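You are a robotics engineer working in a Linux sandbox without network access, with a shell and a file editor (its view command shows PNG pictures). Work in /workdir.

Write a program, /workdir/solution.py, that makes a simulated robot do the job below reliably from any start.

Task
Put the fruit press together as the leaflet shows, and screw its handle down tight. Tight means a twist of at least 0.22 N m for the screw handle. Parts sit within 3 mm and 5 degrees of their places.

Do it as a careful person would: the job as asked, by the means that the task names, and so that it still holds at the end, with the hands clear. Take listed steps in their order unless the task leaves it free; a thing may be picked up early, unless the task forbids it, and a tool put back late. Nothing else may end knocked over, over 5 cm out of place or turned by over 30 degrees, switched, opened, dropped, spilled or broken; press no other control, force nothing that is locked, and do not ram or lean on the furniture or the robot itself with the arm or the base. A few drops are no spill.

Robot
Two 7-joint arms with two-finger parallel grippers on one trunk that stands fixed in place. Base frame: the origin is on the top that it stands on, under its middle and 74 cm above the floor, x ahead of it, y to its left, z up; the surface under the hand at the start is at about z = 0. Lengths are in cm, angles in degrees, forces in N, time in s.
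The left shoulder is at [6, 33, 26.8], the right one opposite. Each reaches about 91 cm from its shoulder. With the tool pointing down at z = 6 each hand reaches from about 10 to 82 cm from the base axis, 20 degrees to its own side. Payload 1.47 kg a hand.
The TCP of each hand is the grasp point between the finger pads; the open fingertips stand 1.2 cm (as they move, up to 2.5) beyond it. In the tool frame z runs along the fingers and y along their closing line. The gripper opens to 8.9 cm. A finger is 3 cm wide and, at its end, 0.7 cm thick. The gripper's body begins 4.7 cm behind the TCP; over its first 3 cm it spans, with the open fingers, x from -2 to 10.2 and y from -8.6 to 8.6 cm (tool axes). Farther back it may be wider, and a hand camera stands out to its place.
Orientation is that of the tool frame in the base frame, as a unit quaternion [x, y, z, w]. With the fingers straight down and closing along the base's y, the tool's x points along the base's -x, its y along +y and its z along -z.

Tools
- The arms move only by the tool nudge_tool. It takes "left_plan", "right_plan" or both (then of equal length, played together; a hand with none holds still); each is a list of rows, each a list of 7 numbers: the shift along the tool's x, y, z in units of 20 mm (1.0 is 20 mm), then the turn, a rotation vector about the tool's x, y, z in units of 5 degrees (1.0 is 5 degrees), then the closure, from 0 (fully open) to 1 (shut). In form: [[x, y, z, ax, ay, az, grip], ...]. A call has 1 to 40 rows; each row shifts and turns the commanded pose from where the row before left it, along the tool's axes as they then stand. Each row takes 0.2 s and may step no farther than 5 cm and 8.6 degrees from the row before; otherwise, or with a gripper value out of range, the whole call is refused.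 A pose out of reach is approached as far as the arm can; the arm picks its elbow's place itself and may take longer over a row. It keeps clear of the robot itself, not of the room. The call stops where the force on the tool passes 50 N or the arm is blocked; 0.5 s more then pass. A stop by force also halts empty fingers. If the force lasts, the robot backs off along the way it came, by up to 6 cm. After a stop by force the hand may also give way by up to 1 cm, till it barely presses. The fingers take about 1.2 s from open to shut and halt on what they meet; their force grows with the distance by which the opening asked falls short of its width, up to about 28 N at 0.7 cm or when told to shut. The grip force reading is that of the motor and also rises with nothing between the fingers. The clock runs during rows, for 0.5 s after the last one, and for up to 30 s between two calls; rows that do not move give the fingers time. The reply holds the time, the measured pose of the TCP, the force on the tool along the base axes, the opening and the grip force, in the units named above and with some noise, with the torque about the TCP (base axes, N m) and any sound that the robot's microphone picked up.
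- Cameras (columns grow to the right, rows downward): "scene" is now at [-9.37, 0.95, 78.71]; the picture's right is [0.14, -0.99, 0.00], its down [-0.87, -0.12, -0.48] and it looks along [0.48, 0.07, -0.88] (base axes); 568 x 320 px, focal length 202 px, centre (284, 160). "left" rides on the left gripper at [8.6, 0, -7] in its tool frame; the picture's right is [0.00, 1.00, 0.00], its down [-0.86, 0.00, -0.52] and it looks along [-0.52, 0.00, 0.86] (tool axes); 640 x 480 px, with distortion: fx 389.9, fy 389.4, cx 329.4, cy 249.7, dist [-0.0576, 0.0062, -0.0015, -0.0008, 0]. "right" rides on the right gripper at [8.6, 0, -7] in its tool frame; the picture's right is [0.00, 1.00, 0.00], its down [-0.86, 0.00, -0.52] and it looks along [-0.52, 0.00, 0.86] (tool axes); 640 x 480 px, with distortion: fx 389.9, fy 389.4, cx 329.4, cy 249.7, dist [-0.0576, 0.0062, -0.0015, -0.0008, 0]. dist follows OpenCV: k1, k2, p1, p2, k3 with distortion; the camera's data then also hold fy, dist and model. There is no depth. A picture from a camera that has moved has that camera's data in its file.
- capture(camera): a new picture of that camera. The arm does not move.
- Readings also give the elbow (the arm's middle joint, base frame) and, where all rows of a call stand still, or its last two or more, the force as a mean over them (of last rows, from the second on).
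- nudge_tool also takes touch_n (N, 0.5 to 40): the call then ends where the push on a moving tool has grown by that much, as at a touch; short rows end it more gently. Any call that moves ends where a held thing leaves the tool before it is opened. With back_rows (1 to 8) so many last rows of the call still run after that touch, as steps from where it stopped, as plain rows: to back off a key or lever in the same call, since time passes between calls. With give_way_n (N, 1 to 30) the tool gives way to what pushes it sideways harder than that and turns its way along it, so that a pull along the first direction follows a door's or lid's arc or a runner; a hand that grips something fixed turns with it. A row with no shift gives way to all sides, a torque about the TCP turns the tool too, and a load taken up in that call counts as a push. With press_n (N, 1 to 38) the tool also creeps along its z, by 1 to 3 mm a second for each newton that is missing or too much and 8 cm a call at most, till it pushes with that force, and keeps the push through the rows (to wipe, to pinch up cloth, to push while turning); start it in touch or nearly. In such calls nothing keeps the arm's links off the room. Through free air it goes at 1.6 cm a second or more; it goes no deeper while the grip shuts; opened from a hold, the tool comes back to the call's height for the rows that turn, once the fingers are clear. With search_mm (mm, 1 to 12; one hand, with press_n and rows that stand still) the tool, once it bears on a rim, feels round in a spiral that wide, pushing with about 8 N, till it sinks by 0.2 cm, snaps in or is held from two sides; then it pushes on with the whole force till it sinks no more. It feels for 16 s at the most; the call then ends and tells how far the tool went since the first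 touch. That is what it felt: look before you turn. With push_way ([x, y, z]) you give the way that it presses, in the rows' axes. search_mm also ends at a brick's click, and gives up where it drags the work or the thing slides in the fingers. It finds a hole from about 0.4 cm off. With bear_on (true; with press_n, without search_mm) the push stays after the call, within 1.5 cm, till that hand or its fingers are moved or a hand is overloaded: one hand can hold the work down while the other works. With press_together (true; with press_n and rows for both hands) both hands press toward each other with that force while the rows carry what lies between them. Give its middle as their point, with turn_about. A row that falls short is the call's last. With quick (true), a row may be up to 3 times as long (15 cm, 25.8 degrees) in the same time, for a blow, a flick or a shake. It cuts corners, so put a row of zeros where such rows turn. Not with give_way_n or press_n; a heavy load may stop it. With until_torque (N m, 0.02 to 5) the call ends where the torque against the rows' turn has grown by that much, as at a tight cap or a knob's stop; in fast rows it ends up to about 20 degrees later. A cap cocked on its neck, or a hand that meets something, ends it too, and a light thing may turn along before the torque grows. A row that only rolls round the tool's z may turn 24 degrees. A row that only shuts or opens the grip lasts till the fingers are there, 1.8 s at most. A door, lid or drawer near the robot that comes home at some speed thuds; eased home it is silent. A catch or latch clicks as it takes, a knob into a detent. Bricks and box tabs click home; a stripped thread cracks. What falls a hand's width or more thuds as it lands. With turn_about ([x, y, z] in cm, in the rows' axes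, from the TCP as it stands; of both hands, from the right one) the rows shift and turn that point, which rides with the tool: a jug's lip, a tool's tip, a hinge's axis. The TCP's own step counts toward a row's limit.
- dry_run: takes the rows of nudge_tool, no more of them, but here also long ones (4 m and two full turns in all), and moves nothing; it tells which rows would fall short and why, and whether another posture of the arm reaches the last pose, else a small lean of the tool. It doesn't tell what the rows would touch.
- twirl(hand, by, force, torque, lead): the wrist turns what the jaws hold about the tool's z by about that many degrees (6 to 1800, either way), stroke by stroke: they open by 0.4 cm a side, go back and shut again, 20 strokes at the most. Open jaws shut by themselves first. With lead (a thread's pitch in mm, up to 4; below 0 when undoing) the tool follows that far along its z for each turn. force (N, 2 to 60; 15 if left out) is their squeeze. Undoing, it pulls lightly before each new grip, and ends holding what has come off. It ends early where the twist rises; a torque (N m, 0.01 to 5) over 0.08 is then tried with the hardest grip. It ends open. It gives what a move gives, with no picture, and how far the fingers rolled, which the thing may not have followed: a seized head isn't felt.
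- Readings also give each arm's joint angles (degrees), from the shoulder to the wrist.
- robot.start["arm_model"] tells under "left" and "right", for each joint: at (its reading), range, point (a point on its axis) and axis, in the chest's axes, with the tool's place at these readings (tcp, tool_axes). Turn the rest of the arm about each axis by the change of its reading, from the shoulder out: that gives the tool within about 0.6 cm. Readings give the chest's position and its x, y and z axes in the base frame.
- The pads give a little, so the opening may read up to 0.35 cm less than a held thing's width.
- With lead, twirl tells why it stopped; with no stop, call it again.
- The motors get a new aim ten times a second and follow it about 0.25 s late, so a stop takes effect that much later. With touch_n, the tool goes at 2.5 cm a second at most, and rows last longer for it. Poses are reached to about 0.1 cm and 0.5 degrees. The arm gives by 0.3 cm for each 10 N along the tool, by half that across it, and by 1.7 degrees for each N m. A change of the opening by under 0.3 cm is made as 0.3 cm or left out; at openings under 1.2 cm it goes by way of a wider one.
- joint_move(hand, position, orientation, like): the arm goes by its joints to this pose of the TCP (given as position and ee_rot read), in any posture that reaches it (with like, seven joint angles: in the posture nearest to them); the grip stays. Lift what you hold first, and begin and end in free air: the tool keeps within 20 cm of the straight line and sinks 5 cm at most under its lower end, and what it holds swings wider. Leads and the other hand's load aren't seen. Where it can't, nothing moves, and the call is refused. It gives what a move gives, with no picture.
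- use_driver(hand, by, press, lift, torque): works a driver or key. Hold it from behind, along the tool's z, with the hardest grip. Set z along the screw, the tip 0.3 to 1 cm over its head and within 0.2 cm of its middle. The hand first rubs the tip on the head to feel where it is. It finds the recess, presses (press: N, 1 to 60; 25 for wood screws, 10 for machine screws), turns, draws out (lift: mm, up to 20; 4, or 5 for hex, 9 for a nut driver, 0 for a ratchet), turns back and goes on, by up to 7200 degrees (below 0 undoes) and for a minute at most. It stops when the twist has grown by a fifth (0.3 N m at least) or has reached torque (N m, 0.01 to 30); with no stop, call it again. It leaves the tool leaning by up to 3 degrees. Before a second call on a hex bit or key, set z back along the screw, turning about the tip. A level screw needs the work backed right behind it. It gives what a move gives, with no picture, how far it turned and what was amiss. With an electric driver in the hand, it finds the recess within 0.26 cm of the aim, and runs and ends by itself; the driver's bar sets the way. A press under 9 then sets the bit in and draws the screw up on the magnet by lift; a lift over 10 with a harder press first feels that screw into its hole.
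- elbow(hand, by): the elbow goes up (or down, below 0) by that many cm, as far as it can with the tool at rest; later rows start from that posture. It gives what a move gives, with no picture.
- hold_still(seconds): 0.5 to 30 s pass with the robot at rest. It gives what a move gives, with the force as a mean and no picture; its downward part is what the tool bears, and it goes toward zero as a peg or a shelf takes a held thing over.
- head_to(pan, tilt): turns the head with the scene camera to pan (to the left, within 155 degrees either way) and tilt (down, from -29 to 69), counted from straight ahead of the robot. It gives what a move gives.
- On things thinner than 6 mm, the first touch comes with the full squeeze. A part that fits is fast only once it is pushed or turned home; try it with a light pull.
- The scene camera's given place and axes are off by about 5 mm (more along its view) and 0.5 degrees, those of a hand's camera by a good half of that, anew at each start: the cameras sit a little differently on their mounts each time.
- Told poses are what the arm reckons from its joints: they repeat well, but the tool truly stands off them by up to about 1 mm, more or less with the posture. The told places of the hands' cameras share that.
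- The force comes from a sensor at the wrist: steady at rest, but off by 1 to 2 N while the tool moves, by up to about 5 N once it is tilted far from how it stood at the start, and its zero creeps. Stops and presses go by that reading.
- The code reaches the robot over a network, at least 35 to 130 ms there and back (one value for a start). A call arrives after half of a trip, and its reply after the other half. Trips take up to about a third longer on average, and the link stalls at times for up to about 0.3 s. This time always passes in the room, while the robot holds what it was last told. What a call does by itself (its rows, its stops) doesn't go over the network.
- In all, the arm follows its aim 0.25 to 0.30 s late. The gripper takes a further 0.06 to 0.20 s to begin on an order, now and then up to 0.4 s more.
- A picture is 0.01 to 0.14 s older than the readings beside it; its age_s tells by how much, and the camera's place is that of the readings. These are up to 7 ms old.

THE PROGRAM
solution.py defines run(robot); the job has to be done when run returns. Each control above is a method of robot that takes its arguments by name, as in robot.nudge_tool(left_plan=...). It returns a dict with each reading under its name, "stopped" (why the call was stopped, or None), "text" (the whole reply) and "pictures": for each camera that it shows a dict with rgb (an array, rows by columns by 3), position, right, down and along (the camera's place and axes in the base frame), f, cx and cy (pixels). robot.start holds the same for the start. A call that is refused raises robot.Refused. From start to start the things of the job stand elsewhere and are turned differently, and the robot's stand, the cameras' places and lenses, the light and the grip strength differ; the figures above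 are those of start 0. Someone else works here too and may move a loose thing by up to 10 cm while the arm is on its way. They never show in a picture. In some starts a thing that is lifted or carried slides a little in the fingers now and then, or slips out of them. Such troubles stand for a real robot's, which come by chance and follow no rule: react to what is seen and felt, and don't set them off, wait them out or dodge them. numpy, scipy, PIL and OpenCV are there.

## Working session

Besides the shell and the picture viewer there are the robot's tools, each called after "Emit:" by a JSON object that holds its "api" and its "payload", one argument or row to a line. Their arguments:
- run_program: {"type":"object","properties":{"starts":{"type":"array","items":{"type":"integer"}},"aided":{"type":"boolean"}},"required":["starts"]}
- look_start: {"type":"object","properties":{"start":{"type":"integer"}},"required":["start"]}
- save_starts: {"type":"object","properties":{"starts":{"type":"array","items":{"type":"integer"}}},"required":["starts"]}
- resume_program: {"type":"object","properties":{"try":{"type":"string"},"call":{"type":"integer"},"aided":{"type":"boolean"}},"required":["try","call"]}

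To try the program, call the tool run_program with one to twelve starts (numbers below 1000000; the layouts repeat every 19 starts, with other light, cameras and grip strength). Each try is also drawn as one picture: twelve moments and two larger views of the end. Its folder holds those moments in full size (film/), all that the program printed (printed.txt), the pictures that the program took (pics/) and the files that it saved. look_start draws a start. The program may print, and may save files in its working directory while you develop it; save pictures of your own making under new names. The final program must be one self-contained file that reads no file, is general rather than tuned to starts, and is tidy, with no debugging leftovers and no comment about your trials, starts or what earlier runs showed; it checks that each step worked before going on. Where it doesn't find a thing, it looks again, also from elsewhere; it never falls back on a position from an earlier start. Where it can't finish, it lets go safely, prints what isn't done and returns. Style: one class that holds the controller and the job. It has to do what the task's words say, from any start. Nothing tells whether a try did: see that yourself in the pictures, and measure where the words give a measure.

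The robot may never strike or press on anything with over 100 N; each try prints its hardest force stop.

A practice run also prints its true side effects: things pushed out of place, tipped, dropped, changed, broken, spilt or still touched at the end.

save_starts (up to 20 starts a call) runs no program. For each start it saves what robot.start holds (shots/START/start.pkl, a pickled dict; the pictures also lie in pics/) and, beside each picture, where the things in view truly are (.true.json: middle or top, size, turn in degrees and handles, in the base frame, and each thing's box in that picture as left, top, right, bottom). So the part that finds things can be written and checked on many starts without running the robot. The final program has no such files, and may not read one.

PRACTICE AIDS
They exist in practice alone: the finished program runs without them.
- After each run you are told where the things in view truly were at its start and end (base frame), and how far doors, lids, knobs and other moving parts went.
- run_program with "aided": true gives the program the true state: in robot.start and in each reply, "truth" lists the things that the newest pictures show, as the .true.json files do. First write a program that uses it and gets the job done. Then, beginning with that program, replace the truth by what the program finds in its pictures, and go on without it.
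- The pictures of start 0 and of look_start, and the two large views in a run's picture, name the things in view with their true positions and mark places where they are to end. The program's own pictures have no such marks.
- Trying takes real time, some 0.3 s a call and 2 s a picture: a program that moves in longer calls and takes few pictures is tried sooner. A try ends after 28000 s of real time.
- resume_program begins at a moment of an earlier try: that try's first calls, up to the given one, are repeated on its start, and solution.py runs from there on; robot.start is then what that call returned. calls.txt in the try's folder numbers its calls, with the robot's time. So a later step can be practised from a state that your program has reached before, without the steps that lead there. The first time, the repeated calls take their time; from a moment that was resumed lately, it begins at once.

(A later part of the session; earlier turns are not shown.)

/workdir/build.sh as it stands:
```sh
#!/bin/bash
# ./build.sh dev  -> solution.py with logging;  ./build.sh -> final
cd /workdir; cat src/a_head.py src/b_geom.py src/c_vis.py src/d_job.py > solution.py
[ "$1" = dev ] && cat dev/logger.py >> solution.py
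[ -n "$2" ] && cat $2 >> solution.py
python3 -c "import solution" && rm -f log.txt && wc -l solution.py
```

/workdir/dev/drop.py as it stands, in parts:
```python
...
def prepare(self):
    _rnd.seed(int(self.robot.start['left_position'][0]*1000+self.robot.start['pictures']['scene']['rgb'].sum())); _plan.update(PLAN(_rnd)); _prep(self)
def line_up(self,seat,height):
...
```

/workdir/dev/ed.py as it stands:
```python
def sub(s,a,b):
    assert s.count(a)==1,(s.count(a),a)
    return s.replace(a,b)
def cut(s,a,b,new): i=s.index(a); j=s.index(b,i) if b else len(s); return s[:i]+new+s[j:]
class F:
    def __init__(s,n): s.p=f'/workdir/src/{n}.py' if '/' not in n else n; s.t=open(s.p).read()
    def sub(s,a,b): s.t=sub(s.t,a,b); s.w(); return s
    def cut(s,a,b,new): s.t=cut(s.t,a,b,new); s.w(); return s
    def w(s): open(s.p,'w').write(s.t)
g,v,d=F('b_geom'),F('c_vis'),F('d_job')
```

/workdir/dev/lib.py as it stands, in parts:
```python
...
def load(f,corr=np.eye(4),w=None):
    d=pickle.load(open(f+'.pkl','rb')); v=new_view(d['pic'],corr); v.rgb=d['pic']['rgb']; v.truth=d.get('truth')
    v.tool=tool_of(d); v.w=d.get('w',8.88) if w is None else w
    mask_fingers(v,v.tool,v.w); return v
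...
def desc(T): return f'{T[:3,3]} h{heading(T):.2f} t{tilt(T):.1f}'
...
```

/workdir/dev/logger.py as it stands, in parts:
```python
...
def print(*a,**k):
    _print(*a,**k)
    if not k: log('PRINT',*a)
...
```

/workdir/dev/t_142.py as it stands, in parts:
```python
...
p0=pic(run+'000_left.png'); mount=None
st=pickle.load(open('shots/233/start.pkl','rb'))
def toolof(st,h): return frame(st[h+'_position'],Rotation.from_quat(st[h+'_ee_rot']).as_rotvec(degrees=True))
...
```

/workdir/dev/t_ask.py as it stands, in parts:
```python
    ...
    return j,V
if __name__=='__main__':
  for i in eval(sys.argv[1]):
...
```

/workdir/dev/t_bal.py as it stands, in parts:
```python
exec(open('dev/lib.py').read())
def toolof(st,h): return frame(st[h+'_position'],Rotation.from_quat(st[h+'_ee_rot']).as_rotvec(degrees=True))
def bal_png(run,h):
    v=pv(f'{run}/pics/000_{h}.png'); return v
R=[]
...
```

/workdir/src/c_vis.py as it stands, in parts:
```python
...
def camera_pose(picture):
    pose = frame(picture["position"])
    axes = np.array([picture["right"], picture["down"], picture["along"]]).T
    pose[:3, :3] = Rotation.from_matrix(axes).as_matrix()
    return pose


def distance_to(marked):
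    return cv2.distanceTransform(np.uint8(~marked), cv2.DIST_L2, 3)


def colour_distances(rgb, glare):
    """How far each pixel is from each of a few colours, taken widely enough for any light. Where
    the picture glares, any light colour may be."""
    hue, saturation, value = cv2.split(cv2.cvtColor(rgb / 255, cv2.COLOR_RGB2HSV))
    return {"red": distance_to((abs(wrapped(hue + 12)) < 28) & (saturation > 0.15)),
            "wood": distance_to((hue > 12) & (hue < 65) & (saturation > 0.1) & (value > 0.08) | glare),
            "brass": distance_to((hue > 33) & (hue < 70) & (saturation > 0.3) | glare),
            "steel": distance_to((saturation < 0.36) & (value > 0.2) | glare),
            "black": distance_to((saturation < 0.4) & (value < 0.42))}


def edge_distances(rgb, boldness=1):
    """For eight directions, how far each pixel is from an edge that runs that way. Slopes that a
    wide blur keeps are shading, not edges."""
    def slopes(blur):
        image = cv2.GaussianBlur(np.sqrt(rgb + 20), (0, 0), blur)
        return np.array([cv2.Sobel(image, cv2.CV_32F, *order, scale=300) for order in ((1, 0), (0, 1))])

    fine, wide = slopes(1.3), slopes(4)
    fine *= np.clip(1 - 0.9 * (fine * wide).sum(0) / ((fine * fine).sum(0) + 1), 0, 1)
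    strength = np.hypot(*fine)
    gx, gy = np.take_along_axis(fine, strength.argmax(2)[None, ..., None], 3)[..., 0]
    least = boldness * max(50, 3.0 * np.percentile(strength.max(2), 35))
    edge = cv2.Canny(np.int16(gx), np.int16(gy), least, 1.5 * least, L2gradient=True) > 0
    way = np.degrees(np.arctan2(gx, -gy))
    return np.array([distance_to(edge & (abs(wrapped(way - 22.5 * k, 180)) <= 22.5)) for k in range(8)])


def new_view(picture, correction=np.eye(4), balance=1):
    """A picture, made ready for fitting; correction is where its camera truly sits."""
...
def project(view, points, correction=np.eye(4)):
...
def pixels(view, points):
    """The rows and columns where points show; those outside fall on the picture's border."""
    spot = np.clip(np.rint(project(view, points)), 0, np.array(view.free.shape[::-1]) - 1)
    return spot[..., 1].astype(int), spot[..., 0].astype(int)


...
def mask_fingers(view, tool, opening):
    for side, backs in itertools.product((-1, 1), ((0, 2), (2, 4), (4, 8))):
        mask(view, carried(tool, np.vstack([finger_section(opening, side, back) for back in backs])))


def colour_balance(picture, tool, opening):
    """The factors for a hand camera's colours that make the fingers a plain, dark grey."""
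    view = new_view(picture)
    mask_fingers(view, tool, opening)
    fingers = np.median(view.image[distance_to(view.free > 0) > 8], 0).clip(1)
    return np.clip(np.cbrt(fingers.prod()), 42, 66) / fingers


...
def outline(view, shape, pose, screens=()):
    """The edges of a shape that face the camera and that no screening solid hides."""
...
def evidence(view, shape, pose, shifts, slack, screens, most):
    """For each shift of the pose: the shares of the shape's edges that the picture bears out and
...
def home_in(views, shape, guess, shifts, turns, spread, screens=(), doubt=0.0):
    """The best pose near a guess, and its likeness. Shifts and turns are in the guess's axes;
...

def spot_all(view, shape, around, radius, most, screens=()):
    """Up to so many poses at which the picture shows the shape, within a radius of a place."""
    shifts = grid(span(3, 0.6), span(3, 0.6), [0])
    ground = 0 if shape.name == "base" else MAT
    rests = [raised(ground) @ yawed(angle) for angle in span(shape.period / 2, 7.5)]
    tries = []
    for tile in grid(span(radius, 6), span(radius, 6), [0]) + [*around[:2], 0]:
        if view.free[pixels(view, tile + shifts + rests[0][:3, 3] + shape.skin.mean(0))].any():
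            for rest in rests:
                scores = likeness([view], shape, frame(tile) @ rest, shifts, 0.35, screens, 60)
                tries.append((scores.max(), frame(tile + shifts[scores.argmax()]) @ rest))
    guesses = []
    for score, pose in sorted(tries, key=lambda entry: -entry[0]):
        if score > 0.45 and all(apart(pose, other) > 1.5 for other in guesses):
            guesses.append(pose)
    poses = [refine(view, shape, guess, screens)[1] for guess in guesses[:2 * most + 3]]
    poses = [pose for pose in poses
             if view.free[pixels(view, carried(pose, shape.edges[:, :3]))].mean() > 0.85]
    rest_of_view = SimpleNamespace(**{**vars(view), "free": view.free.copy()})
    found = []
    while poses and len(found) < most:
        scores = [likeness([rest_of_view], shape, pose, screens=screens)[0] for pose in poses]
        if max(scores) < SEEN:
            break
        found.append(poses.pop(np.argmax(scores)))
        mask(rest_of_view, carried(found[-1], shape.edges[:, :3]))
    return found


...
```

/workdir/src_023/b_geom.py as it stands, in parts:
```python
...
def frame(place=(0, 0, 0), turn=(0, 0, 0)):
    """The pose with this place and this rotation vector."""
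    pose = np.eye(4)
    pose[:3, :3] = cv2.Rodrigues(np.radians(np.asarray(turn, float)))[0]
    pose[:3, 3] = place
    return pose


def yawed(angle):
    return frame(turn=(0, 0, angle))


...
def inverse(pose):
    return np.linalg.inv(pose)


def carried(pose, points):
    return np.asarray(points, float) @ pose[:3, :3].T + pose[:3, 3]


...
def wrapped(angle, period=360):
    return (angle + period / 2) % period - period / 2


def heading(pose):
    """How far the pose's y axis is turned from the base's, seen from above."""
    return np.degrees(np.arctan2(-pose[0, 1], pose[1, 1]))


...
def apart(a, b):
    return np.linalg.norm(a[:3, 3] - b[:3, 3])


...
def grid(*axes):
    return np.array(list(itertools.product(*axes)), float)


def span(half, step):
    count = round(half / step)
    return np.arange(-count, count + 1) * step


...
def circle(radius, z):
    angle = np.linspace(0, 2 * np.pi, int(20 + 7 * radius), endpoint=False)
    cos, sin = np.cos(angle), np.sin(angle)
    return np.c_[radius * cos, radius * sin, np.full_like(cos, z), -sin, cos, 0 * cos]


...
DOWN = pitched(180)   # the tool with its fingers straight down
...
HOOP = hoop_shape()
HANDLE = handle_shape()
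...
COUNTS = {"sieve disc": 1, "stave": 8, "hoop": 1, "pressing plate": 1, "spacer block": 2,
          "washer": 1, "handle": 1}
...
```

View /workdir/runs/029_start233/film.png

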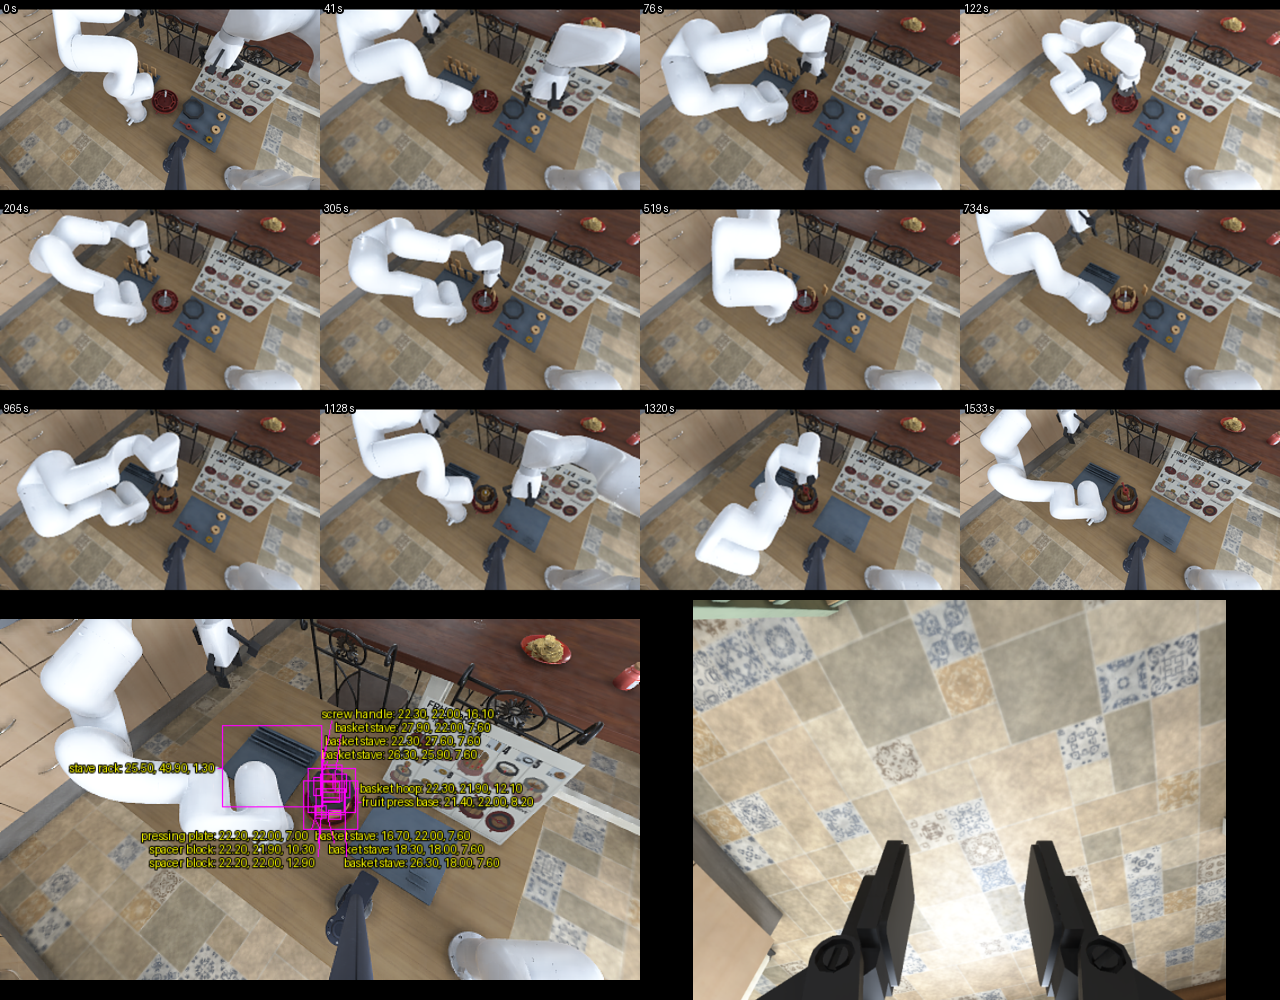

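```bash
cd /workdir; python3 - <<'E'
import cv2,glob,numpy as np
fs=sorted(glob.glob('runs/029_start233/pics/*_left.png'),key=lambda f:int(f.split('/')[-1].split('_')[0]))[-12:]
ims=[]
for f in fs:
    im=cv2.resize(cv2.imread(f),(400,300),interpolation=cv2.INTER_AREA); cv2.putText(im,f[-12:-9],(4,16),0,.6,(255,0,0),2); ims.append(im)
cv2.imwrite('/tmp/m.png',np.vstack([np.hstack(ims[i:i+4]) for i in (0,4,8)]))
E
```

```text
(no output)
```

View /tmp/m.png

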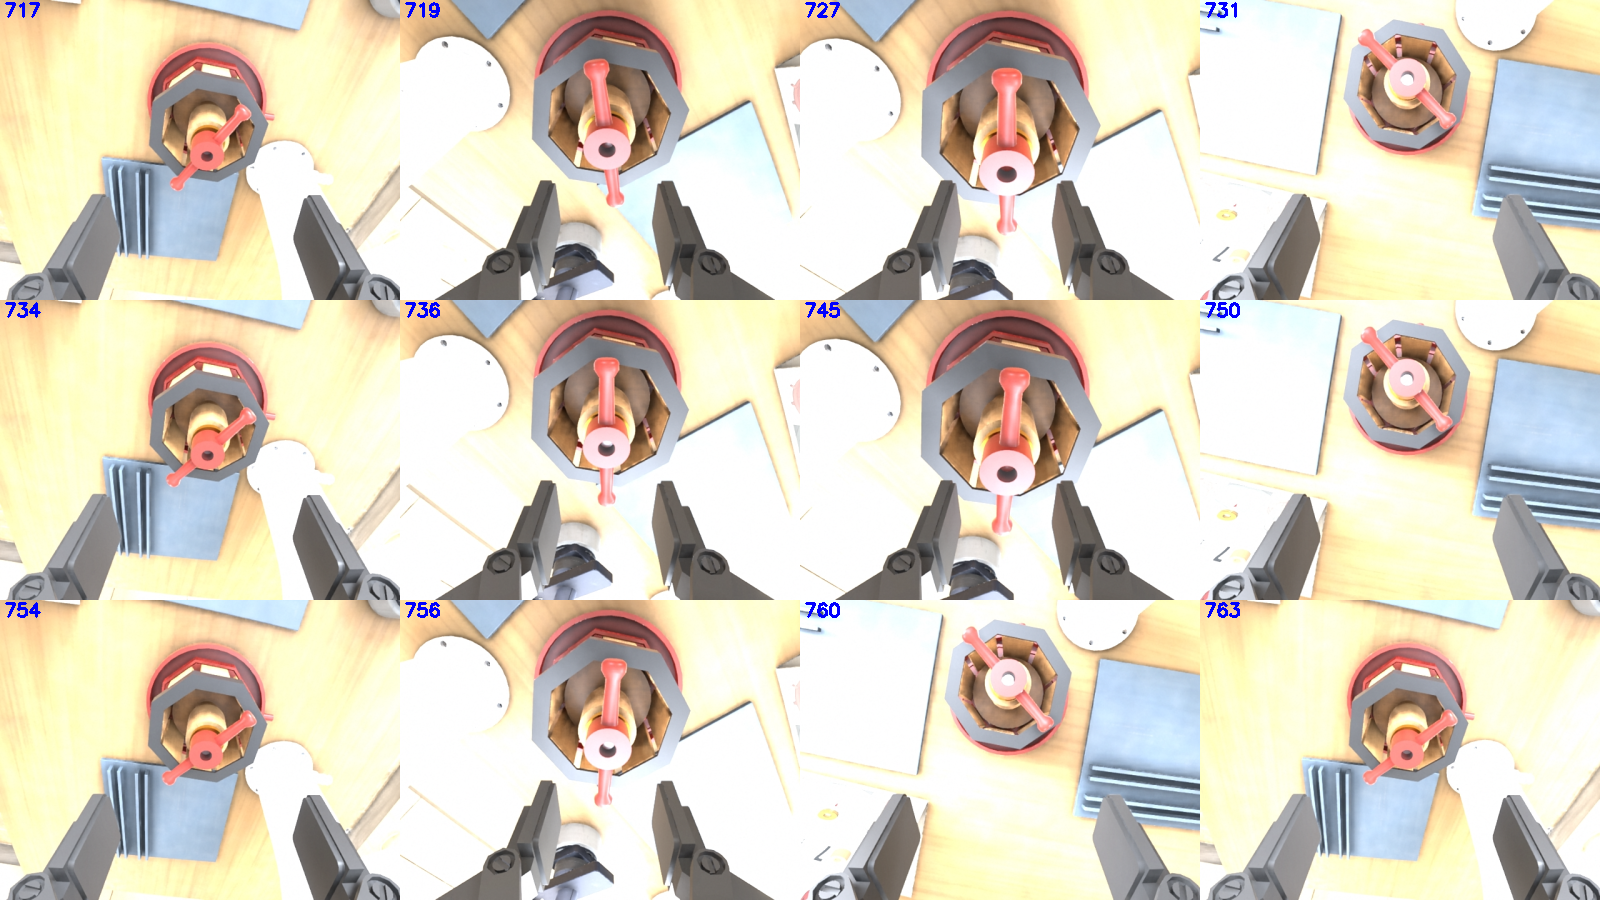

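```bash
cd /workdir; cat > dev/t_233.py <<'E'
exec(open('dev/lib.py').read())
def pic(f):
    c=json.load(open(f[:-4]+'.json')); c['rgb']=cv2.imread(f)[...,::-1].copy(); return c
run='runs/029_start233/pics/'
st=pickle.load(open('shots/233/start.pkl','rb'))
def toolof(st,h): return frame(st[h+'_position'],Rotation.from_quat(st[h+'_ee_rot']).as_rotvec(degrees=True))
mount=inverse(toolof(st,'left'))@camera_pose(st['pictures']['left'])
b=colour_balance(st['pictures']['left'],toolof(st,'left'),8.88)
for n in (719,727,736,745,756):
    p=pic(run+f'{n}_left.png'); v=new_view(p,balance=b); tool=camera_pose(p)@inverse(mount); mask_fingers(v,tool,5)
    g=frame((22.3,22,15.0))@yawed(heading(tool))
    s,T=home_in([v],HANDLE,g,grid(span(.4,.2),span(.4,.2),span(0.6,0.2)),[yawed(a) for a in span(28,4)],[.3,.3,.5,.5,.5,10])
    e=evidence(v,HANDLE,T,np.zeros((1,3)),0,(),400)
    print(n,round(s,2),desc(T),np.round(np.ravel(e),2))
for n in (717,731,734,750,754,760,763):
    p=pic(run+f'{n}_left.png'); v=new_view(p,balance=b); tool=camera_pose(p)@inverse(mount); mask_fingers(v,tool,8.9)
    g=frame((22.3,22,11.2))
    s,T=home_in([v],HOOP,g,grid(span(.6,.2),span(.6,.2),[0]),[yawed(a) for a in span(20,4)],[.3,.3,.5,.5,.5,10])
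    e=evidence(v,HOOP,T,np.zeros((1,3)),0,(),400)
    print('hoop',n,round(s,2),desc(T),np.round(np.ravel(e),2), np.median(v.image[pixels(v,carried(T,HOOP.skin))],0))
E
python3 dev/t_233.py
```

```text
719 0.82 [22.313 21.979 14.724] h-116.85 t0.1 [ 0.82  1.   15.   20.  ]
727 0.51 [22.307 21.966 14.6  ] h-128.68 t0.1 [ 0.63  1.   10.   20.  ]
736 0.57 [22.316 21.956 14.591] h-120.48 t0.2 [ 0.71  1.   10.   20.  ]
745 0.51 [22.291 21.978 14.509] h-131.05 t0.1 [ 0.69  1.    9.   20.  ]
756 0.45 [22.311 21.96  14.491] h-126.70 t0.2 [ 0.67  1.    8.   20.  ]
hoop 717 0.82 [22.174 21.896 10.757] h-0.03 t0.1 [ 0.82  1.   16.   16.  ] [73.201 77.98  84.597]
hoop 731 0.35 [22.096 21.995 10.802] h-0.10 t0.1 [ 0.83  1.    3.   16.  ] [101.258 104.993 114.475]
hoop 734 0.84 [22.172 21.891 10.741] h-0.09 t0.1 [ 0.84  1.   15.   16.  ] [74.989 79.813 86.305]
hoop 750 0.42 [22.095 21.983 10.779] h-0.05 t0.1 [ 0.85  1.    4.   16.  ] [ 98.305 102.895 113.087]
hoop 754 0.8 [22.182 21.898 10.728] h-0.02 t0.1 [ 0.8  1.  14.  16. ] [73.891 78.795 85.2  ]
hoop 760 0.36 [22.107 21.986 10.779] h-0.05 t0.1 [ 0.84  1.    3.   16.  ] [101.42  106.523 117.262]
hoop 763 0.83 [22.179 21.899 10.715] h-0.02 t0.2 [ 0.83  1.   14.   16.  ] [80.101 85.509 92.649]
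```

```bash
cd /workdir; python3 - <<'E'
exec(open('dev/ed.py').read())
v.cut('def colour_distances(rgb, glare):','def edge_distances','''def colour_distances(rgb, glare):
    """How far each pixel is from each of a few colours, taken widely enough for any light. Glare
    passes for any colour but black."""
    hue, saturation, value = cv2.split(cv2.cvtColor(rgb / 255, cv2.COLOR_RGB2HSV))
    colours = {"red": (abs(wrapped(hue + 12)) < 28) & (saturation > 0.15),
               "wood": (hue > 12) & (hue < 65) & (saturation > 0.1) & (value > 0.08),
               "brass": (hue > 33) & (hue < 70) & (saturation > 0.3),
               "steel": (saturation < 0.36) & (value > 0.2),
               "black": (saturation < 0.4) & (value < 0.42) | (saturation < 0.2) & (value < 0.52)}
    return {name: distance_to(shown | glare & (name != "black")) for name, shown in colours.items()}


''')
E
python3 dev/t_233.py
# the head camera's red patch must not be led astray by glare
cat > dev/t_red.py <<'E'
exec(open('dev/lib.py').read())
def pic(f):
    c=json.load(open(f[:-4]+'.json')); c['rgb']=cv2.imread(f)[...,::-1].copy(); return c
places = grid(np.arange(10, 56), np.arange(-40, 41), [4])
def patch(red):
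    density = cv2.blur(np.float32(red.reshape(46,81)), (13, 13), borderType=cv2.BORDER_CONSTANT); return places[density.argmax()][:2],round(float(density.max()),2)
bad=0;n=0
for f in sorted(glob.glob('runs/02[349]_*/pics/0[0-4]?_scene.png')):
    if '000_' in f: continue
    p=pic(f); v=new_view(p); rgb=cv2.blur(np.float32(p['rgb']),(3,3))
    a=patch(v.colours['red'][pixels(v,places)]==0); b=patch(colour_distances(rgb,np.zeros(rgb.shape[:2],bool))['red'][pixels(v,places)]==0); n+=1
    if np.linalg.norm(a[0]-b[0])>3: bad+=1; print(f,a,b)
print(bad,n)
E
python3 dev/t_red.py
```

```text
719 0.82 [22.313 21.979 14.724] h-116.85 t0.1 [ 0.82  1.   20.   20.  ]
727 0.79 [22.312 21.966 14.61 ] h-123.87 t0.1 [ 0.79  1.   20.   20.  ]
736 0.79 [22.323 21.968 14.618] h-123.80 t0.1 [ 0.79  1.   20.   20.  ]
745 0.82 [22.31  21.992 14.539] h-128.15 t0.2 [ 0.82  1.   20.   20.  ]
756 0.76 [22.333 21.958 14.511] h-128.65 t0.1 [ 0.76  1.   20.   20.  ]
hoop 717 0.82 [22.174 21.896 10.757] h-0.03 t0.1 [ 0.82  1.   16.   16.  ] [73.201 77.98  84.597]
hoop 731 0.84 [22.097 21.994 10.802] h-0.14 t0.1 [ 0.84  1.   11.   16.  ] [101.258 104.993 114.475]
hoop 734 0.84 [22.172 21.891 10.741] h-0.09 t0.1 [ 0.84  1.   15.   16.  ] [74.989 79.813 86.305]
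hoop 750 0.85 [22.094 21.982 10.781] h-0.07 t0.1 [ 0.85  1.   14.   16.  ] [ 98.305 102.895 113.087]
hoop 754 0.8 [22.182 21.898 10.728] h-0.02 t0.1 [ 0.8  1.  15.  16. ] [73.891 78.795 85.2  ]
hoop 760 0.84 [22.107 21.986 10.779] h-0.05 t0.1 [ 0.84  1.   12.   16.  ] [101.42  106.523 117.262]
hoop 763 0.83 [22.179 21.899 10.715] h-0.02 t0.2 [ 0.83  1.   15.   16.  ] [80.101 85.509 92.649]
0 52
```

```bash
cd /workdir; nproc; cat > dev/t_cmp.py <<'E'
import glob,json,pickle,sys,multiprocessing as mp
def load(d):
    ns={}
    for f in ('a_head','b_geom','c_vis'): exec(open(f'/workdir/{d}/{f}.py').read(),ns)
    return ns
O,N=load('src_023'),load('src'); globals().update({k:v for k,v in N.items() if not k.startswith('__')})
cv2.setNumThreads(1)
def pic(f):
    c=json.load(open(f[:-4]+'.json')); c['rgb']=cv2.imread(f)[...,::-1].copy(); return c
st=pickle.load(open('shots/233/start.pkl','rb'))
mount=inverse(frame(st['left_position'])@DOWN)@camera_pose(st['pictures']['left'])
def job(run):
    out=[]
    for h,names in (('right',('HOOP','SPACER','WASHER','HANDLE','BASE')),('left',('DISC','PLATE','STAVE','BASE'))):
        p0=pic(f'{run}/pics/000_{h}.png'); b=colour_balance(p0,camera_pose(p0)@inverse(mount),8.88)
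        fs=sorted(glob.glob(f'{run}/pics/*_{h}.png'),key=lambda f:int(f.split('/')[-1].split('_')[0]))[6:8]
        for f in fs:
            p=pic(f); cam=camera_pose(p); c=cam[:3,3]-cam[:3,2]*cam[2,3]/cam[2,2]
            vo=O['new_view'](p); vn=new_view(p,balance=b)
            for v in (vo,vn): mask_fingers(v,cam@inverse(mount),8.88)
            for n in names:
                k=COUNTS.get(N[n].name,1)
                a=O['spot_all'](vo,O[n],c,24,k); z=spot_all(vn,N[n],c,24,k)
                lost=[q for q in a if all(apart(q,r)>.6 for r in z)]; new=[q for q in z if all(apart(q,r)>.6 for r in a)]
                out.append((f,n,len(a),lost,new,b))
    return out
if __name__=='__main__':
    R=sum(mp.Pool(4).map(job,sorted(glob.glob('runs/02[349]_start*'))),[])
    print('old finds',sum(r[2] for r in R),'lost',sum(len(r[3]) for r in R),'new',sum(len(r[4]) for r in R))
    ims=[]
    for f,n,_,lost,new,b in R:
        for kind,qs in (('lost',lost),('new',new)):
            for q in qs:
                p=pic(f); v=new_view(p); im=p['rgb'][...,::-1].copy(); uv=project(v,carried(q,outline(v,N[n],q)[:,:3]))
                for u in uv: cv2.circle(im,(int(u[0]),int(u[1])),1,(0,255,0),-1)
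                c=np.clip(uv.mean(0).astype(int),70,(570,410)); im=im[c[1]-70:c[1]+70,c[0]-70:c[0]+70].copy()
                cv2.putText(im,f'{kind} {n[:4]} {f.split("/")[1][9:]}',(2,12),0,.42,(255,255,0) if kind=='new' else (255,0,255),1); ims.append(im)
    while len(ims)%10: ims.append(ims[0]*0)
    cv2.imwrite('/tmp/m.png',np.vstack([np.hstack(ims[i:i+10]) for i in range(0,len(ims),10)]))
E
time OMP_NUM_THREADS=1 OPENBLAS_NUM_THREADS=1 python3 dev/t_cmp.py
```

```text
2
Still running in the background as job /tmp/bash_jobs.1000/9ac0886ed99d (pid 10566).
```

```bash
cat /tmp/bash_jobs.1000/9ac0886ed99d/stdout /tmp/bash_jobs.1000/9ac0886ed99d/stderr
```

```text
2
old finds 708 lost 11 new 17

real	9m40.692s
user	17m47.170s
sys	0m1.292s
```

View /tmp/m.png

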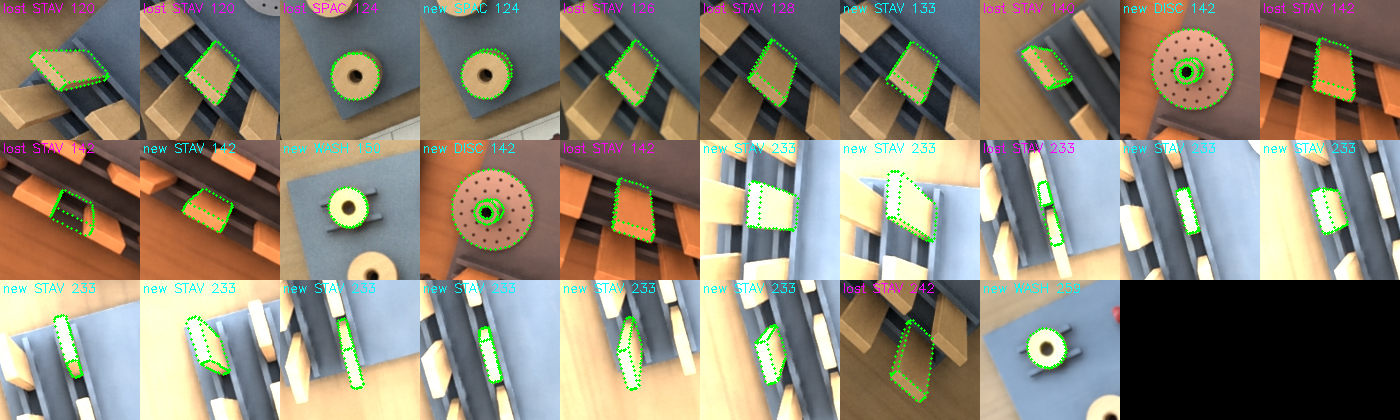

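```bash
cd /workdir; ./build.sh; awk 'length>110' solution.py | head; rm -rf src_030; cp -r src src_030
```

```text
1465 solution.py
```

Emit:
{"api": "run_program", "payload": {
  "starts": [233,226,272,256,240,264],
  "aided": false
}}

```text
start 233: the program ran to its end; ended at 1131 s after 551 calls; force stops 0; side effects: none; picture: runs/030_start233/film.png
truly, at the start (base frame, cm): fruit press base middle [21.4, 22.0, 8.2], turned -90.0 degrees; basket stave middle [29.9, 60.1, 5.8], turned -86.0 degrees; basket stave middle [30.3, 53.5, 5.8], turned -86.0 degrees; basket stave middle [30.8, 46.9, 5.8], turned -86.0 degrees; basket stave middle [31.2, 40.3, 5.8], turned -86.0 degrees; basket stave middle [34.9, 60.4, 5.8], turned -86.0 degrees; basket stave middle [35.3, 53.8, 5.8], turned -86.0 degrees; basket stave middle [35.8, 47.2, 5.8], turned -86.0 degrees; basket stave middle [36.2, 40.6, 5.8], turned -86.0 degrees; basket hoop middle [28.5, 4.0, 1.7], turned -13.0 degrees; sieve disc middle [19.2, 39.6, 2.0], turned -128.0 degrees; spacer block middle [33.1, -13.0, 2.1], turned -90.0 degrees; spacer block middle [23.3, -13.2, 2.1], turned 134.0 degrees; thrust washer middle [16.1, -12.5, 1.9], turned -90.0 degrees; screw handle middle [16.1, 1.0, 2.0], turned -90.0 degrees; fruit press leaflet middle [50.7, -9.3, 13.3], turned -92.0 degrees
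truly, at the end (base frame, cm): fruit press base middle [21.4, 22.0, 8.2], turned -90.0 degrees; basket stave middle [18.3, 18.1, 7.6], turned -45.0 degrees; basket stave middle [26.2, 26.0, 7.6], turned -45.0 degrees; basket stave middle [16.7, 22.0, 7.6], turned -90.0 degrees; basket stave middle [22.3, 27.6, 7.6], turned 0.0 degrees; basket stave middle [22.3, 16.4, 7.6], turned -180.0 degrees; basket stave middle [27.9, 22.0, 7.6], turned -90.0 degrees; basket stave middle [26.3, 18.0, 7.6], turned -135.0 degrees; basket hoop middle [22.3, 21.9, 12.1], turned 45.0 degrees; pressing plate middle [22.2, 22.0, 7.0], turned 158.0 degrees; spacer block middle [22.2, 22.1, 10.3], turned 90.0 degrees; spacer block middle [22.2, 22.0, 12.9], turned -60.0 degrees; thrust washer middle [22.3, 21.9, 14.5], turned 64.0 degrees; screw handle middle [22.3, 22.0, 16.0], turned 111.0 degrees; stave rack middle [25.5, 49.9, 1.3], turned -86.0 degrees
Trying again, since the stave doesn't lie as it did.
Trying again, since the stave doesn't lie as it did.
Trying again, since the stave doesn't lie as it did.
Trying again, since the spacer block slipped out of the fingers.
The press is put together and its handle is tight.

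start 226: the program ran to its end; ended at 797 s after 446 calls; force stops 0; side effects: none; picture: runs/030_start226/film.png
truly, at the start (base frame, cm): fruit press base middle [26.4, 12.0, 8.2], turned -90.0 degrees; basket stave middle [35.4, 49.3, 5.8], turned -89.0 degrees; basket stave middle [35.5, 42.7, 5.8], turned -89.0 degrees; basket stave middle [35.7, 36.2, 5.8], turned -89.0 degrees; basket stave middle [35.9, 29.6, 5.8], turned -89.0 degrees; basket stave middle [40.4, 49.5, 5.8], turned -89.0 degrees; basket stave middle [40.5, 42.9, 5.8], turned -89.0 degrees; basket stave middle [40.7, 36.3, 5.8], turned -89.0 degrees; basket stave middle [40.9, 29.7, 5.8], turned -89.0 degrees; basket hoop middle [35.0, -8.5, 1.7], turned -91.0 degrees; sieve disc middle [27.9, 28.7, 2.0], turned -16.0 degrees; pressing plate middle [19.8, 52.4, 2.8], turned 46.0 degrees; spacer block middle [38.5, -22.5, 2.1], turned -91.0 degrees; spacer block middle [28.8, -21.0, 2.1], turned 105.0 degrees; thrust washer middle [21.5, -21.8, 1.9], turned -91.0 degrees; screw handle middle [21.7, -8.3, 2.0], turned -91.0 degrees
truly, at the end (base frame, cm): fruit press base middle [26.4, 12.0, 8.2], turned -90.0 degrees; basket stave middle [27.3, 17.6, 7.6], turned 180.0 degrees; basket stave middle [27.3, 6.4, 7.6], turned 180.0 degrees; basket stave middle [21.7, 12.0, 7.6], turned -90.0 degrees; basket stave middle [23.3, 16.0, 7.6], turned -135.0 degrees; basket stave middle [31.3, 16.0, 7.6], turned -45.0 degrees; basket stave middle [23.3, 8.0, 7.6], turned 135.0 degrees; basket stave middle [31.3, 8.0, 7.6], turned -135.0 degrees; basket stave middle [32.9, 12.0, 7.6], turned -90.0 degrees; basket hoop middle [27.3, 12.0, 12.1], turned -90.0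 degrees; pressing plate middle [27.2, 12.0, 7.0], turned -24.0 degrees; spacer block middle [27.3, 12.1, 10.3], turned -75.0 degrees; spacer block middle [27.3, 12.1, 12.9], turned 119.0 degrees; thrust washer middle [27.2, 12.1, 14.5], turned -121.0 degrees; screw handle middle [27.3, 12.0, 16.0], turned -68.0 degrees; stave rack middle [30.6, 39.3, 1.3], turned -89.0 degrees
The press is put together and its handle is tight.

start 272: the program ran to its end; ended at 773 s after 441 calls; force stops 0; side effects: none; picture: runs/030_start272/film.png
truly, at the start (base frame, cm): fruit press base middle [32.7, 7.4, 8.2], turned -92.0 degrees; basket stave middle [40.5, 43.2, 5.8], turned -91.0 degrees; basket stave middle [40.5, 36.6, 5.8], turned -91.0 degrees; basket stave middle [40.4, 30.0, 5.8], turned -91.0 degrees; basket stave middle [40.4, 23.4, 5.8], turned -91.0 degrees; basket stave middle [45.5, 43.1, 5.8], turned -91.0 degrees; basket stave middle [45.5, 36.5, 5.8], turned -91.0 degrees; basket stave middle [45.4, 29.9, 5.8], turned -91.0 degrees; basket stave middle [45.4, 23.3, 5.8], turned -91.0 degrees; basket hoop middle [39.4, -14.0, 1.7], turned -90.0 degrees; sieve disc middle [30.4, 33.8, 2.0], turned 92.0 degrees; pressing plate middle [28.6, 49.9, 2.5], turned 26.0 degrees; spacer block middle [43.1, -28.0, 2.1], turned -90.0 degrees; spacer block middle [32.7, -28.7, 2.1], turned 155.0 degrees; thrust washer middle [26.1, -27.5, 1.9], turned -90.0 degrees; screw handle middle [26.1, -14.0, 2.0], turned -90.0 degrees
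truly, at the end (base frame, cm): fruit press base middle [32.7, 7.4, 8.2], turned -92.0 degrees; basket stave middle [37.7, 11.2, 7.6], turned -47.0 degrees; basket stave middle [39.2, 7.2, 7.6], turned -92.0 degrees; basket stave middle [29.9, 11.4, 7.6], turned -137.0 degrees; basket stave middle [33.8, 12.9, 7.6], turned 178.0 degrees; basket stave middle [28.1, 7.5, 7.6], turned -92.0 degrees; basket stave middle [33.5, 1.7, 7.6], turned 178.0 degrees; basket stave middle [29.5, 3.5, 7.6], turned 133.0 degrees; basket stave middle [37.5, 3.2, 7.6], turned -137.0 degrees; basket hoop middle [33.6, 7.4, 12.1], turned -92.0 degrees; pressing plate middle [33.7, 7.2, 7.0], turned -27.0 degrees; spacer block middle [33.6, 7.4, 12.9], turned -61.0 degrees; spacer block middle [33.6, 7.3, 10.3], turned 180.0 degrees; thrust washer middle [33.5, 7.3, 14.5], turned -63.0 degrees; screw handle middle [33.6, 7.3, 16.0], turned -70.0 degrees; stave rack middle [35.5, 33.3, 1.3], turned -91.0 degrees
The press is put together and its handle is tight.

start 256: the program ran to its end; ended at 843 s after 455 calls; force stops 0; side effects: none; picture: runs/030_start256/film.png
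truly, at the start (base frame, cm): fruit press base middle [31.5, -4.7, 8.2], turned -91.0 degrees; basket stave middle [41.6, 33.7, 5.8], turned -91.0 degrees; basket stave middle [41.4, 27.1, 5.8], turned -91.0 degrees; basket stave middle [41.2, 20.5, 5.8], turned -91.0 degrees; basket stave middle [41.1, 13.9, 5.8], turned -91.0 degrees; basket stave middle [46.6, 33.6, 5.8], turned -91.0 degrees; basket stave middle [46.4, 27.0, 5.8], turned -91.0 degrees; basket stave middle [46.2, 20.4, 5.8], turned -91.0 degrees; basket stave middle [46.1, 13.8, 5.8], turned -91.0 degrees; basket hoop middle [41.5, -24.1, 1.7], turned 100.0 degrees; sieve disc middle [34.1, 12.7, 2.0], turned -179.0 degrees; pressing plate middle [25.0, 30.4, 2.8], turned -8.0 degrees; spacer block middle [43.1, -38.0, 2.1], turned -90.0 degrees; spacer block middle [34.8, -38.0, 2.1], turned -90.0 degrees; thrust washer middle [28.5, -39.4, 1.7], turned -73.0 degrees; screw handle middle [26.1, -24.0, 2.0], turned -90.0 degrees
truly, at the end (base frame, cm): fruit press base middle [31.5, -4.7, 8.2], turned -91.0 degrees; basket stave middle [36.4, -0.8, 7.6], turned 134.0 degrees; basket stave middle [32.3, -10.3, 7.6], turned 179.0 degrees; basket stave middle [32.4, 0.9, 7.6], turned 179.0 degrees; basket stave middle [26.7, -4.6, 7.6], turned -91.0 degrees; basket stave middle [28.4, -8.6, 7.6], turned 134.0 degrees; basket stave middle [28.4, -0.7, 7.6], turned -136.0 degrees; basket stave middle [36.3, -8.7, 7.6], turned -136.0 degrees; basket stave middle [38.0, -4.7, 7.6], turned -91.0 degrees; basket hoop middle [32.3, -4.8, 12.1], turned 89.0 degrees; pressing plate middle [32.3, -4.7, 7.0], turned -36.0 degrees; spacer block middle [32.5, -4.8, 10.3], turned -91.0 degrees; spacer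 block middle [32.4, -4.7, 12.9], turned -61.0 degrees; screw handle middle [32.4, -4.7, 16.0], turned -69.0 degrees; hoop board middle [34.6, -29.5, 0.8], turned -90.0 degrees
Trying again, since the stave doesn't lie as it did.
The press is put together and its handle is tight.

start 240: the program ran to its end; ended at 773 s after 464 calls; force stops 0; side effects: none; picture: runs/030_start240/film.png
truly, at the start (base frame, cm): fruit press base middle [31.4, 7.0, 8.2], turned -90.0 degrees; basket stave middle [39.6, 43.4, 5.8], turned -90.0 degrees; basket stave middle [39.6, 36.8, 5.8], turned -90.0 degrees; basket stave middle [39.6, 30.2, 5.8], turned -90.0 degrees; basket stave middle [39.6, 23.6, 5.8], turned -90.0 degrees; basket stave middle [44.6, 43.4, 5.8], turned -90.0 degrees; basket stave middle [44.6, 36.8, 5.8], turned -90.0 degrees; basket stave middle [44.6, 30.2, 5.8], turned -90.0 degrees; basket stave middle [44.6, 23.6, 5.8], turned -90.0 degrees; basket hoop middle [37.3, -11.4, 1.7], turned -176.0 degrees; sieve disc middle [24.2, 21.7, 2.0], turned 180.0 degrees; pressing plate middle [20.0, 44.7, 2.6], turned -88.0 degrees; spacer block middle [44.1, -25.7, 2.1], turned 78.0 degrees; spacer block middle [35.3, -24.4, 2.1], turned 102.0 degrees; thrust washer middle [26.1, -27.5, 1.9], turned -90.0 degrees; screw handle middle [26.1, -14.0, 2.0], turned -90.0 degrees
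truly, at the end (base frame, cm): fruit press base middle [31.4, 7.0, 8.2], turned -90.0 degrees; basket stave middle [32.3, 12.6, 7.6], turned -180.0 degrees; basket stave middle [36.3, 11.0, 7.6], turned -45.0 degrees; basket stave middle [32.3, 1.4, 7.6], turned 180.0 degrees; basket stave middle [28.4, 11.0, 7.6], turned -135.0 degrees; basket stave middle [26.7, 7.0, 7.6], turned -90.0 degrees; basket stave middle [36.3, 3.0, 7.6], turned -135.0 degrees; basket stave middle [28.3, 3.0, 7.6], turned 135.0 degrees; basket stave middle [37.9, 7.0, 7.6], turned -90.0 degrees; basket hoop middle [32.3, 7.0, 12.1], turned 180.0 degrees; pressing plate middle [32.4, 7.0, 7.0], turned -123.0 degrees; spacer block middle [32.3, 6.9, 12.9], turned 107.0 degrees; spacer block middle [32.3, 7.0, 10.3], turned 132.0 degrees; thrust washer middle [32.3, 7.1, 14.5], turned -60.0 degrees; screw handle middle [32.3, 7.0, 16.0], turned -68.0 degrees; stave rack middle [34.6, 33.5, 1.3], turned -90.0 degrees
The press is put together and its handle is tight.

start 264: the program ran to its end; ended at 763 s after 430 calls; force stops 0; side effects: none; picture: runs/030_start264/film.png
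truly, at the start (base frame, cm): fruit press base middle [26.4, 12.0, 8.2], turned -90.0 degrees; basket stave middle [35.4, 49.3, 5.8], turned -89.0 degrees; basket stave middle [35.5, 42.7, 5.8], turned -89.0 degrees; basket stave middle [35.7, 36.2, 5.8], turned -89.0 degrees; basket stave middle [35.9, 29.6, 5.8], turned -89.0 degrees; basket stave middle [40.4, 49.5, 5.8], turned -89.0 degrees; basket stave middle [40.5, 42.9, 5.8], turned -89.0 degrees; basket stave middle [40.7, 36.3, 5.8], turned -89.0 degrees; basket stave middle [40.9, 29.7, 5.8], turned -89.0 degrees; basket hoop middle [35.0, -8.5, 1.7], turned -91.0 degrees; sieve disc middle [27.9, 28.7, 2.0], turned -16.0 degrees; spacer block middle [38.5, -22.5, 2.1], turned -91.0 degrees; spacer block middle [28.8, -21.0, 2.1], turned 105.0 degrees; thrust washer middle [21.5, -21.8, 1.9], turned -91.0 degrees; screw handle middle [21.7, -8.3, 2.0], turned -91.0 degrees; fruit press leaflet middle [55.4, -14.5, 13.3], turned -91.0 degrees
truly, at the end (base frame, cm): fruit press base middle [26.4, 12.0, 8.2], turned -90.0 degrees; basket stave middle [27.3, 17.6, 7.6], turned -180.0 degrees; basket stave middle [21.7, 12.0, 7.6], turned -90.0 degrees; basket stave middle [32.9, 12.0, 7.6], turned -90.0 degrees; basket stave middle [27.3, 6.4, 7.6], turned 180.0 degrees; basket stave middle [31.3, 16.0, 7.6], turned -45.0 degrees; basket stave middle [23.3, 8.0, 7.6], turned 135.0 degrees; basket stave middle [31.3, 8.1, 7.6], turned -135.0 degrees; basket stave middle [23.4, 16.0, 7.6], turned -135.0 degrees; basket hoop middle [27.2, 12.0, 12.1], turned -90.0 degrees; pressing plate middle [27.4, 12.0, 7.0], turned -23.0 degrees; spacer block middle [27.4, 12.0, 10.3], turned -75.0 degrees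; spacer block middle [27.3, 12.0, 12.9], turned 119.0 degrees; thrust washer middle [27.2, 12.0, 14.5], turned -105.0 degrees; screw handle middle [27.3, 12.0, 16.0], turned -67.0 degrees; stave rack middle [30.6, 39.3, 1.3], turned -89.0 degrees
The press is put together and its handle is tight.
```

```bash
cd /workdir; cat > dev/ends.py <<'E'
# last hand picture of each run (the look at the tightened handle), cropped round the press
import cv2,glob,sys,numpy as np
ims=[]
for run in sys.argv[1:]:
    fs=sorted((f for f in glob.glob(f'runs/{run}/pics/*.png') if 'scene' not in f),key=lambda f:int(f.split('/')[-1].split('_')[0]))
    im=cv2.imread(fs[-1])[:340,150:490].copy(); cv2.putText(im,run,(4,16),0,.55,(255,255,0),2); ims.append(im)
while len(ims)%5: ims.append(ims[0]*0)
cv2.imwrite('/tmp/m.png',np.vstack([np.hstack(ims[i:i+5]) for i in range(0,len(ims),5)]))
E
python3 dev/ends.py 030_start233 029_start271 030_start256 029_start142 029_start212 024_start133 024_start136 024_start144 030_start272 030_start264; cp /tmp/m.png /tmp/m1.png
python3 - <<'E'
import cv2,glob,numpy as np
fs=sorted(glob.glob('/workdir/runs/030_start256/pics/*_left.png'),key=lambda f:int(f.split('/')[-1].split('_')[0]))[5:45]
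ims=[]
for f in fs:
    im=cv2.resize(cv2.imread(f),(200,150),interpolation=cv2.INTER_AREA); cv2.putText(im,f[-12:-9],(4,16),0,.5,(255,255,0),1); ims.append(im)
cv2.imwrite('/tmp/m.png',np.vstack([np.hstack(ims[i:i+8]) for i in range(0,40,8)]))
E
```

```text
Traceback (most recent call last):
  File "<stdin>", line 6, in <module>
ValueError: all the input array dimensions except for the concatenation axis must match exactly, but along dimension 1, the array at index 0 has size 1600 and the array at index 4 has size 1200
```

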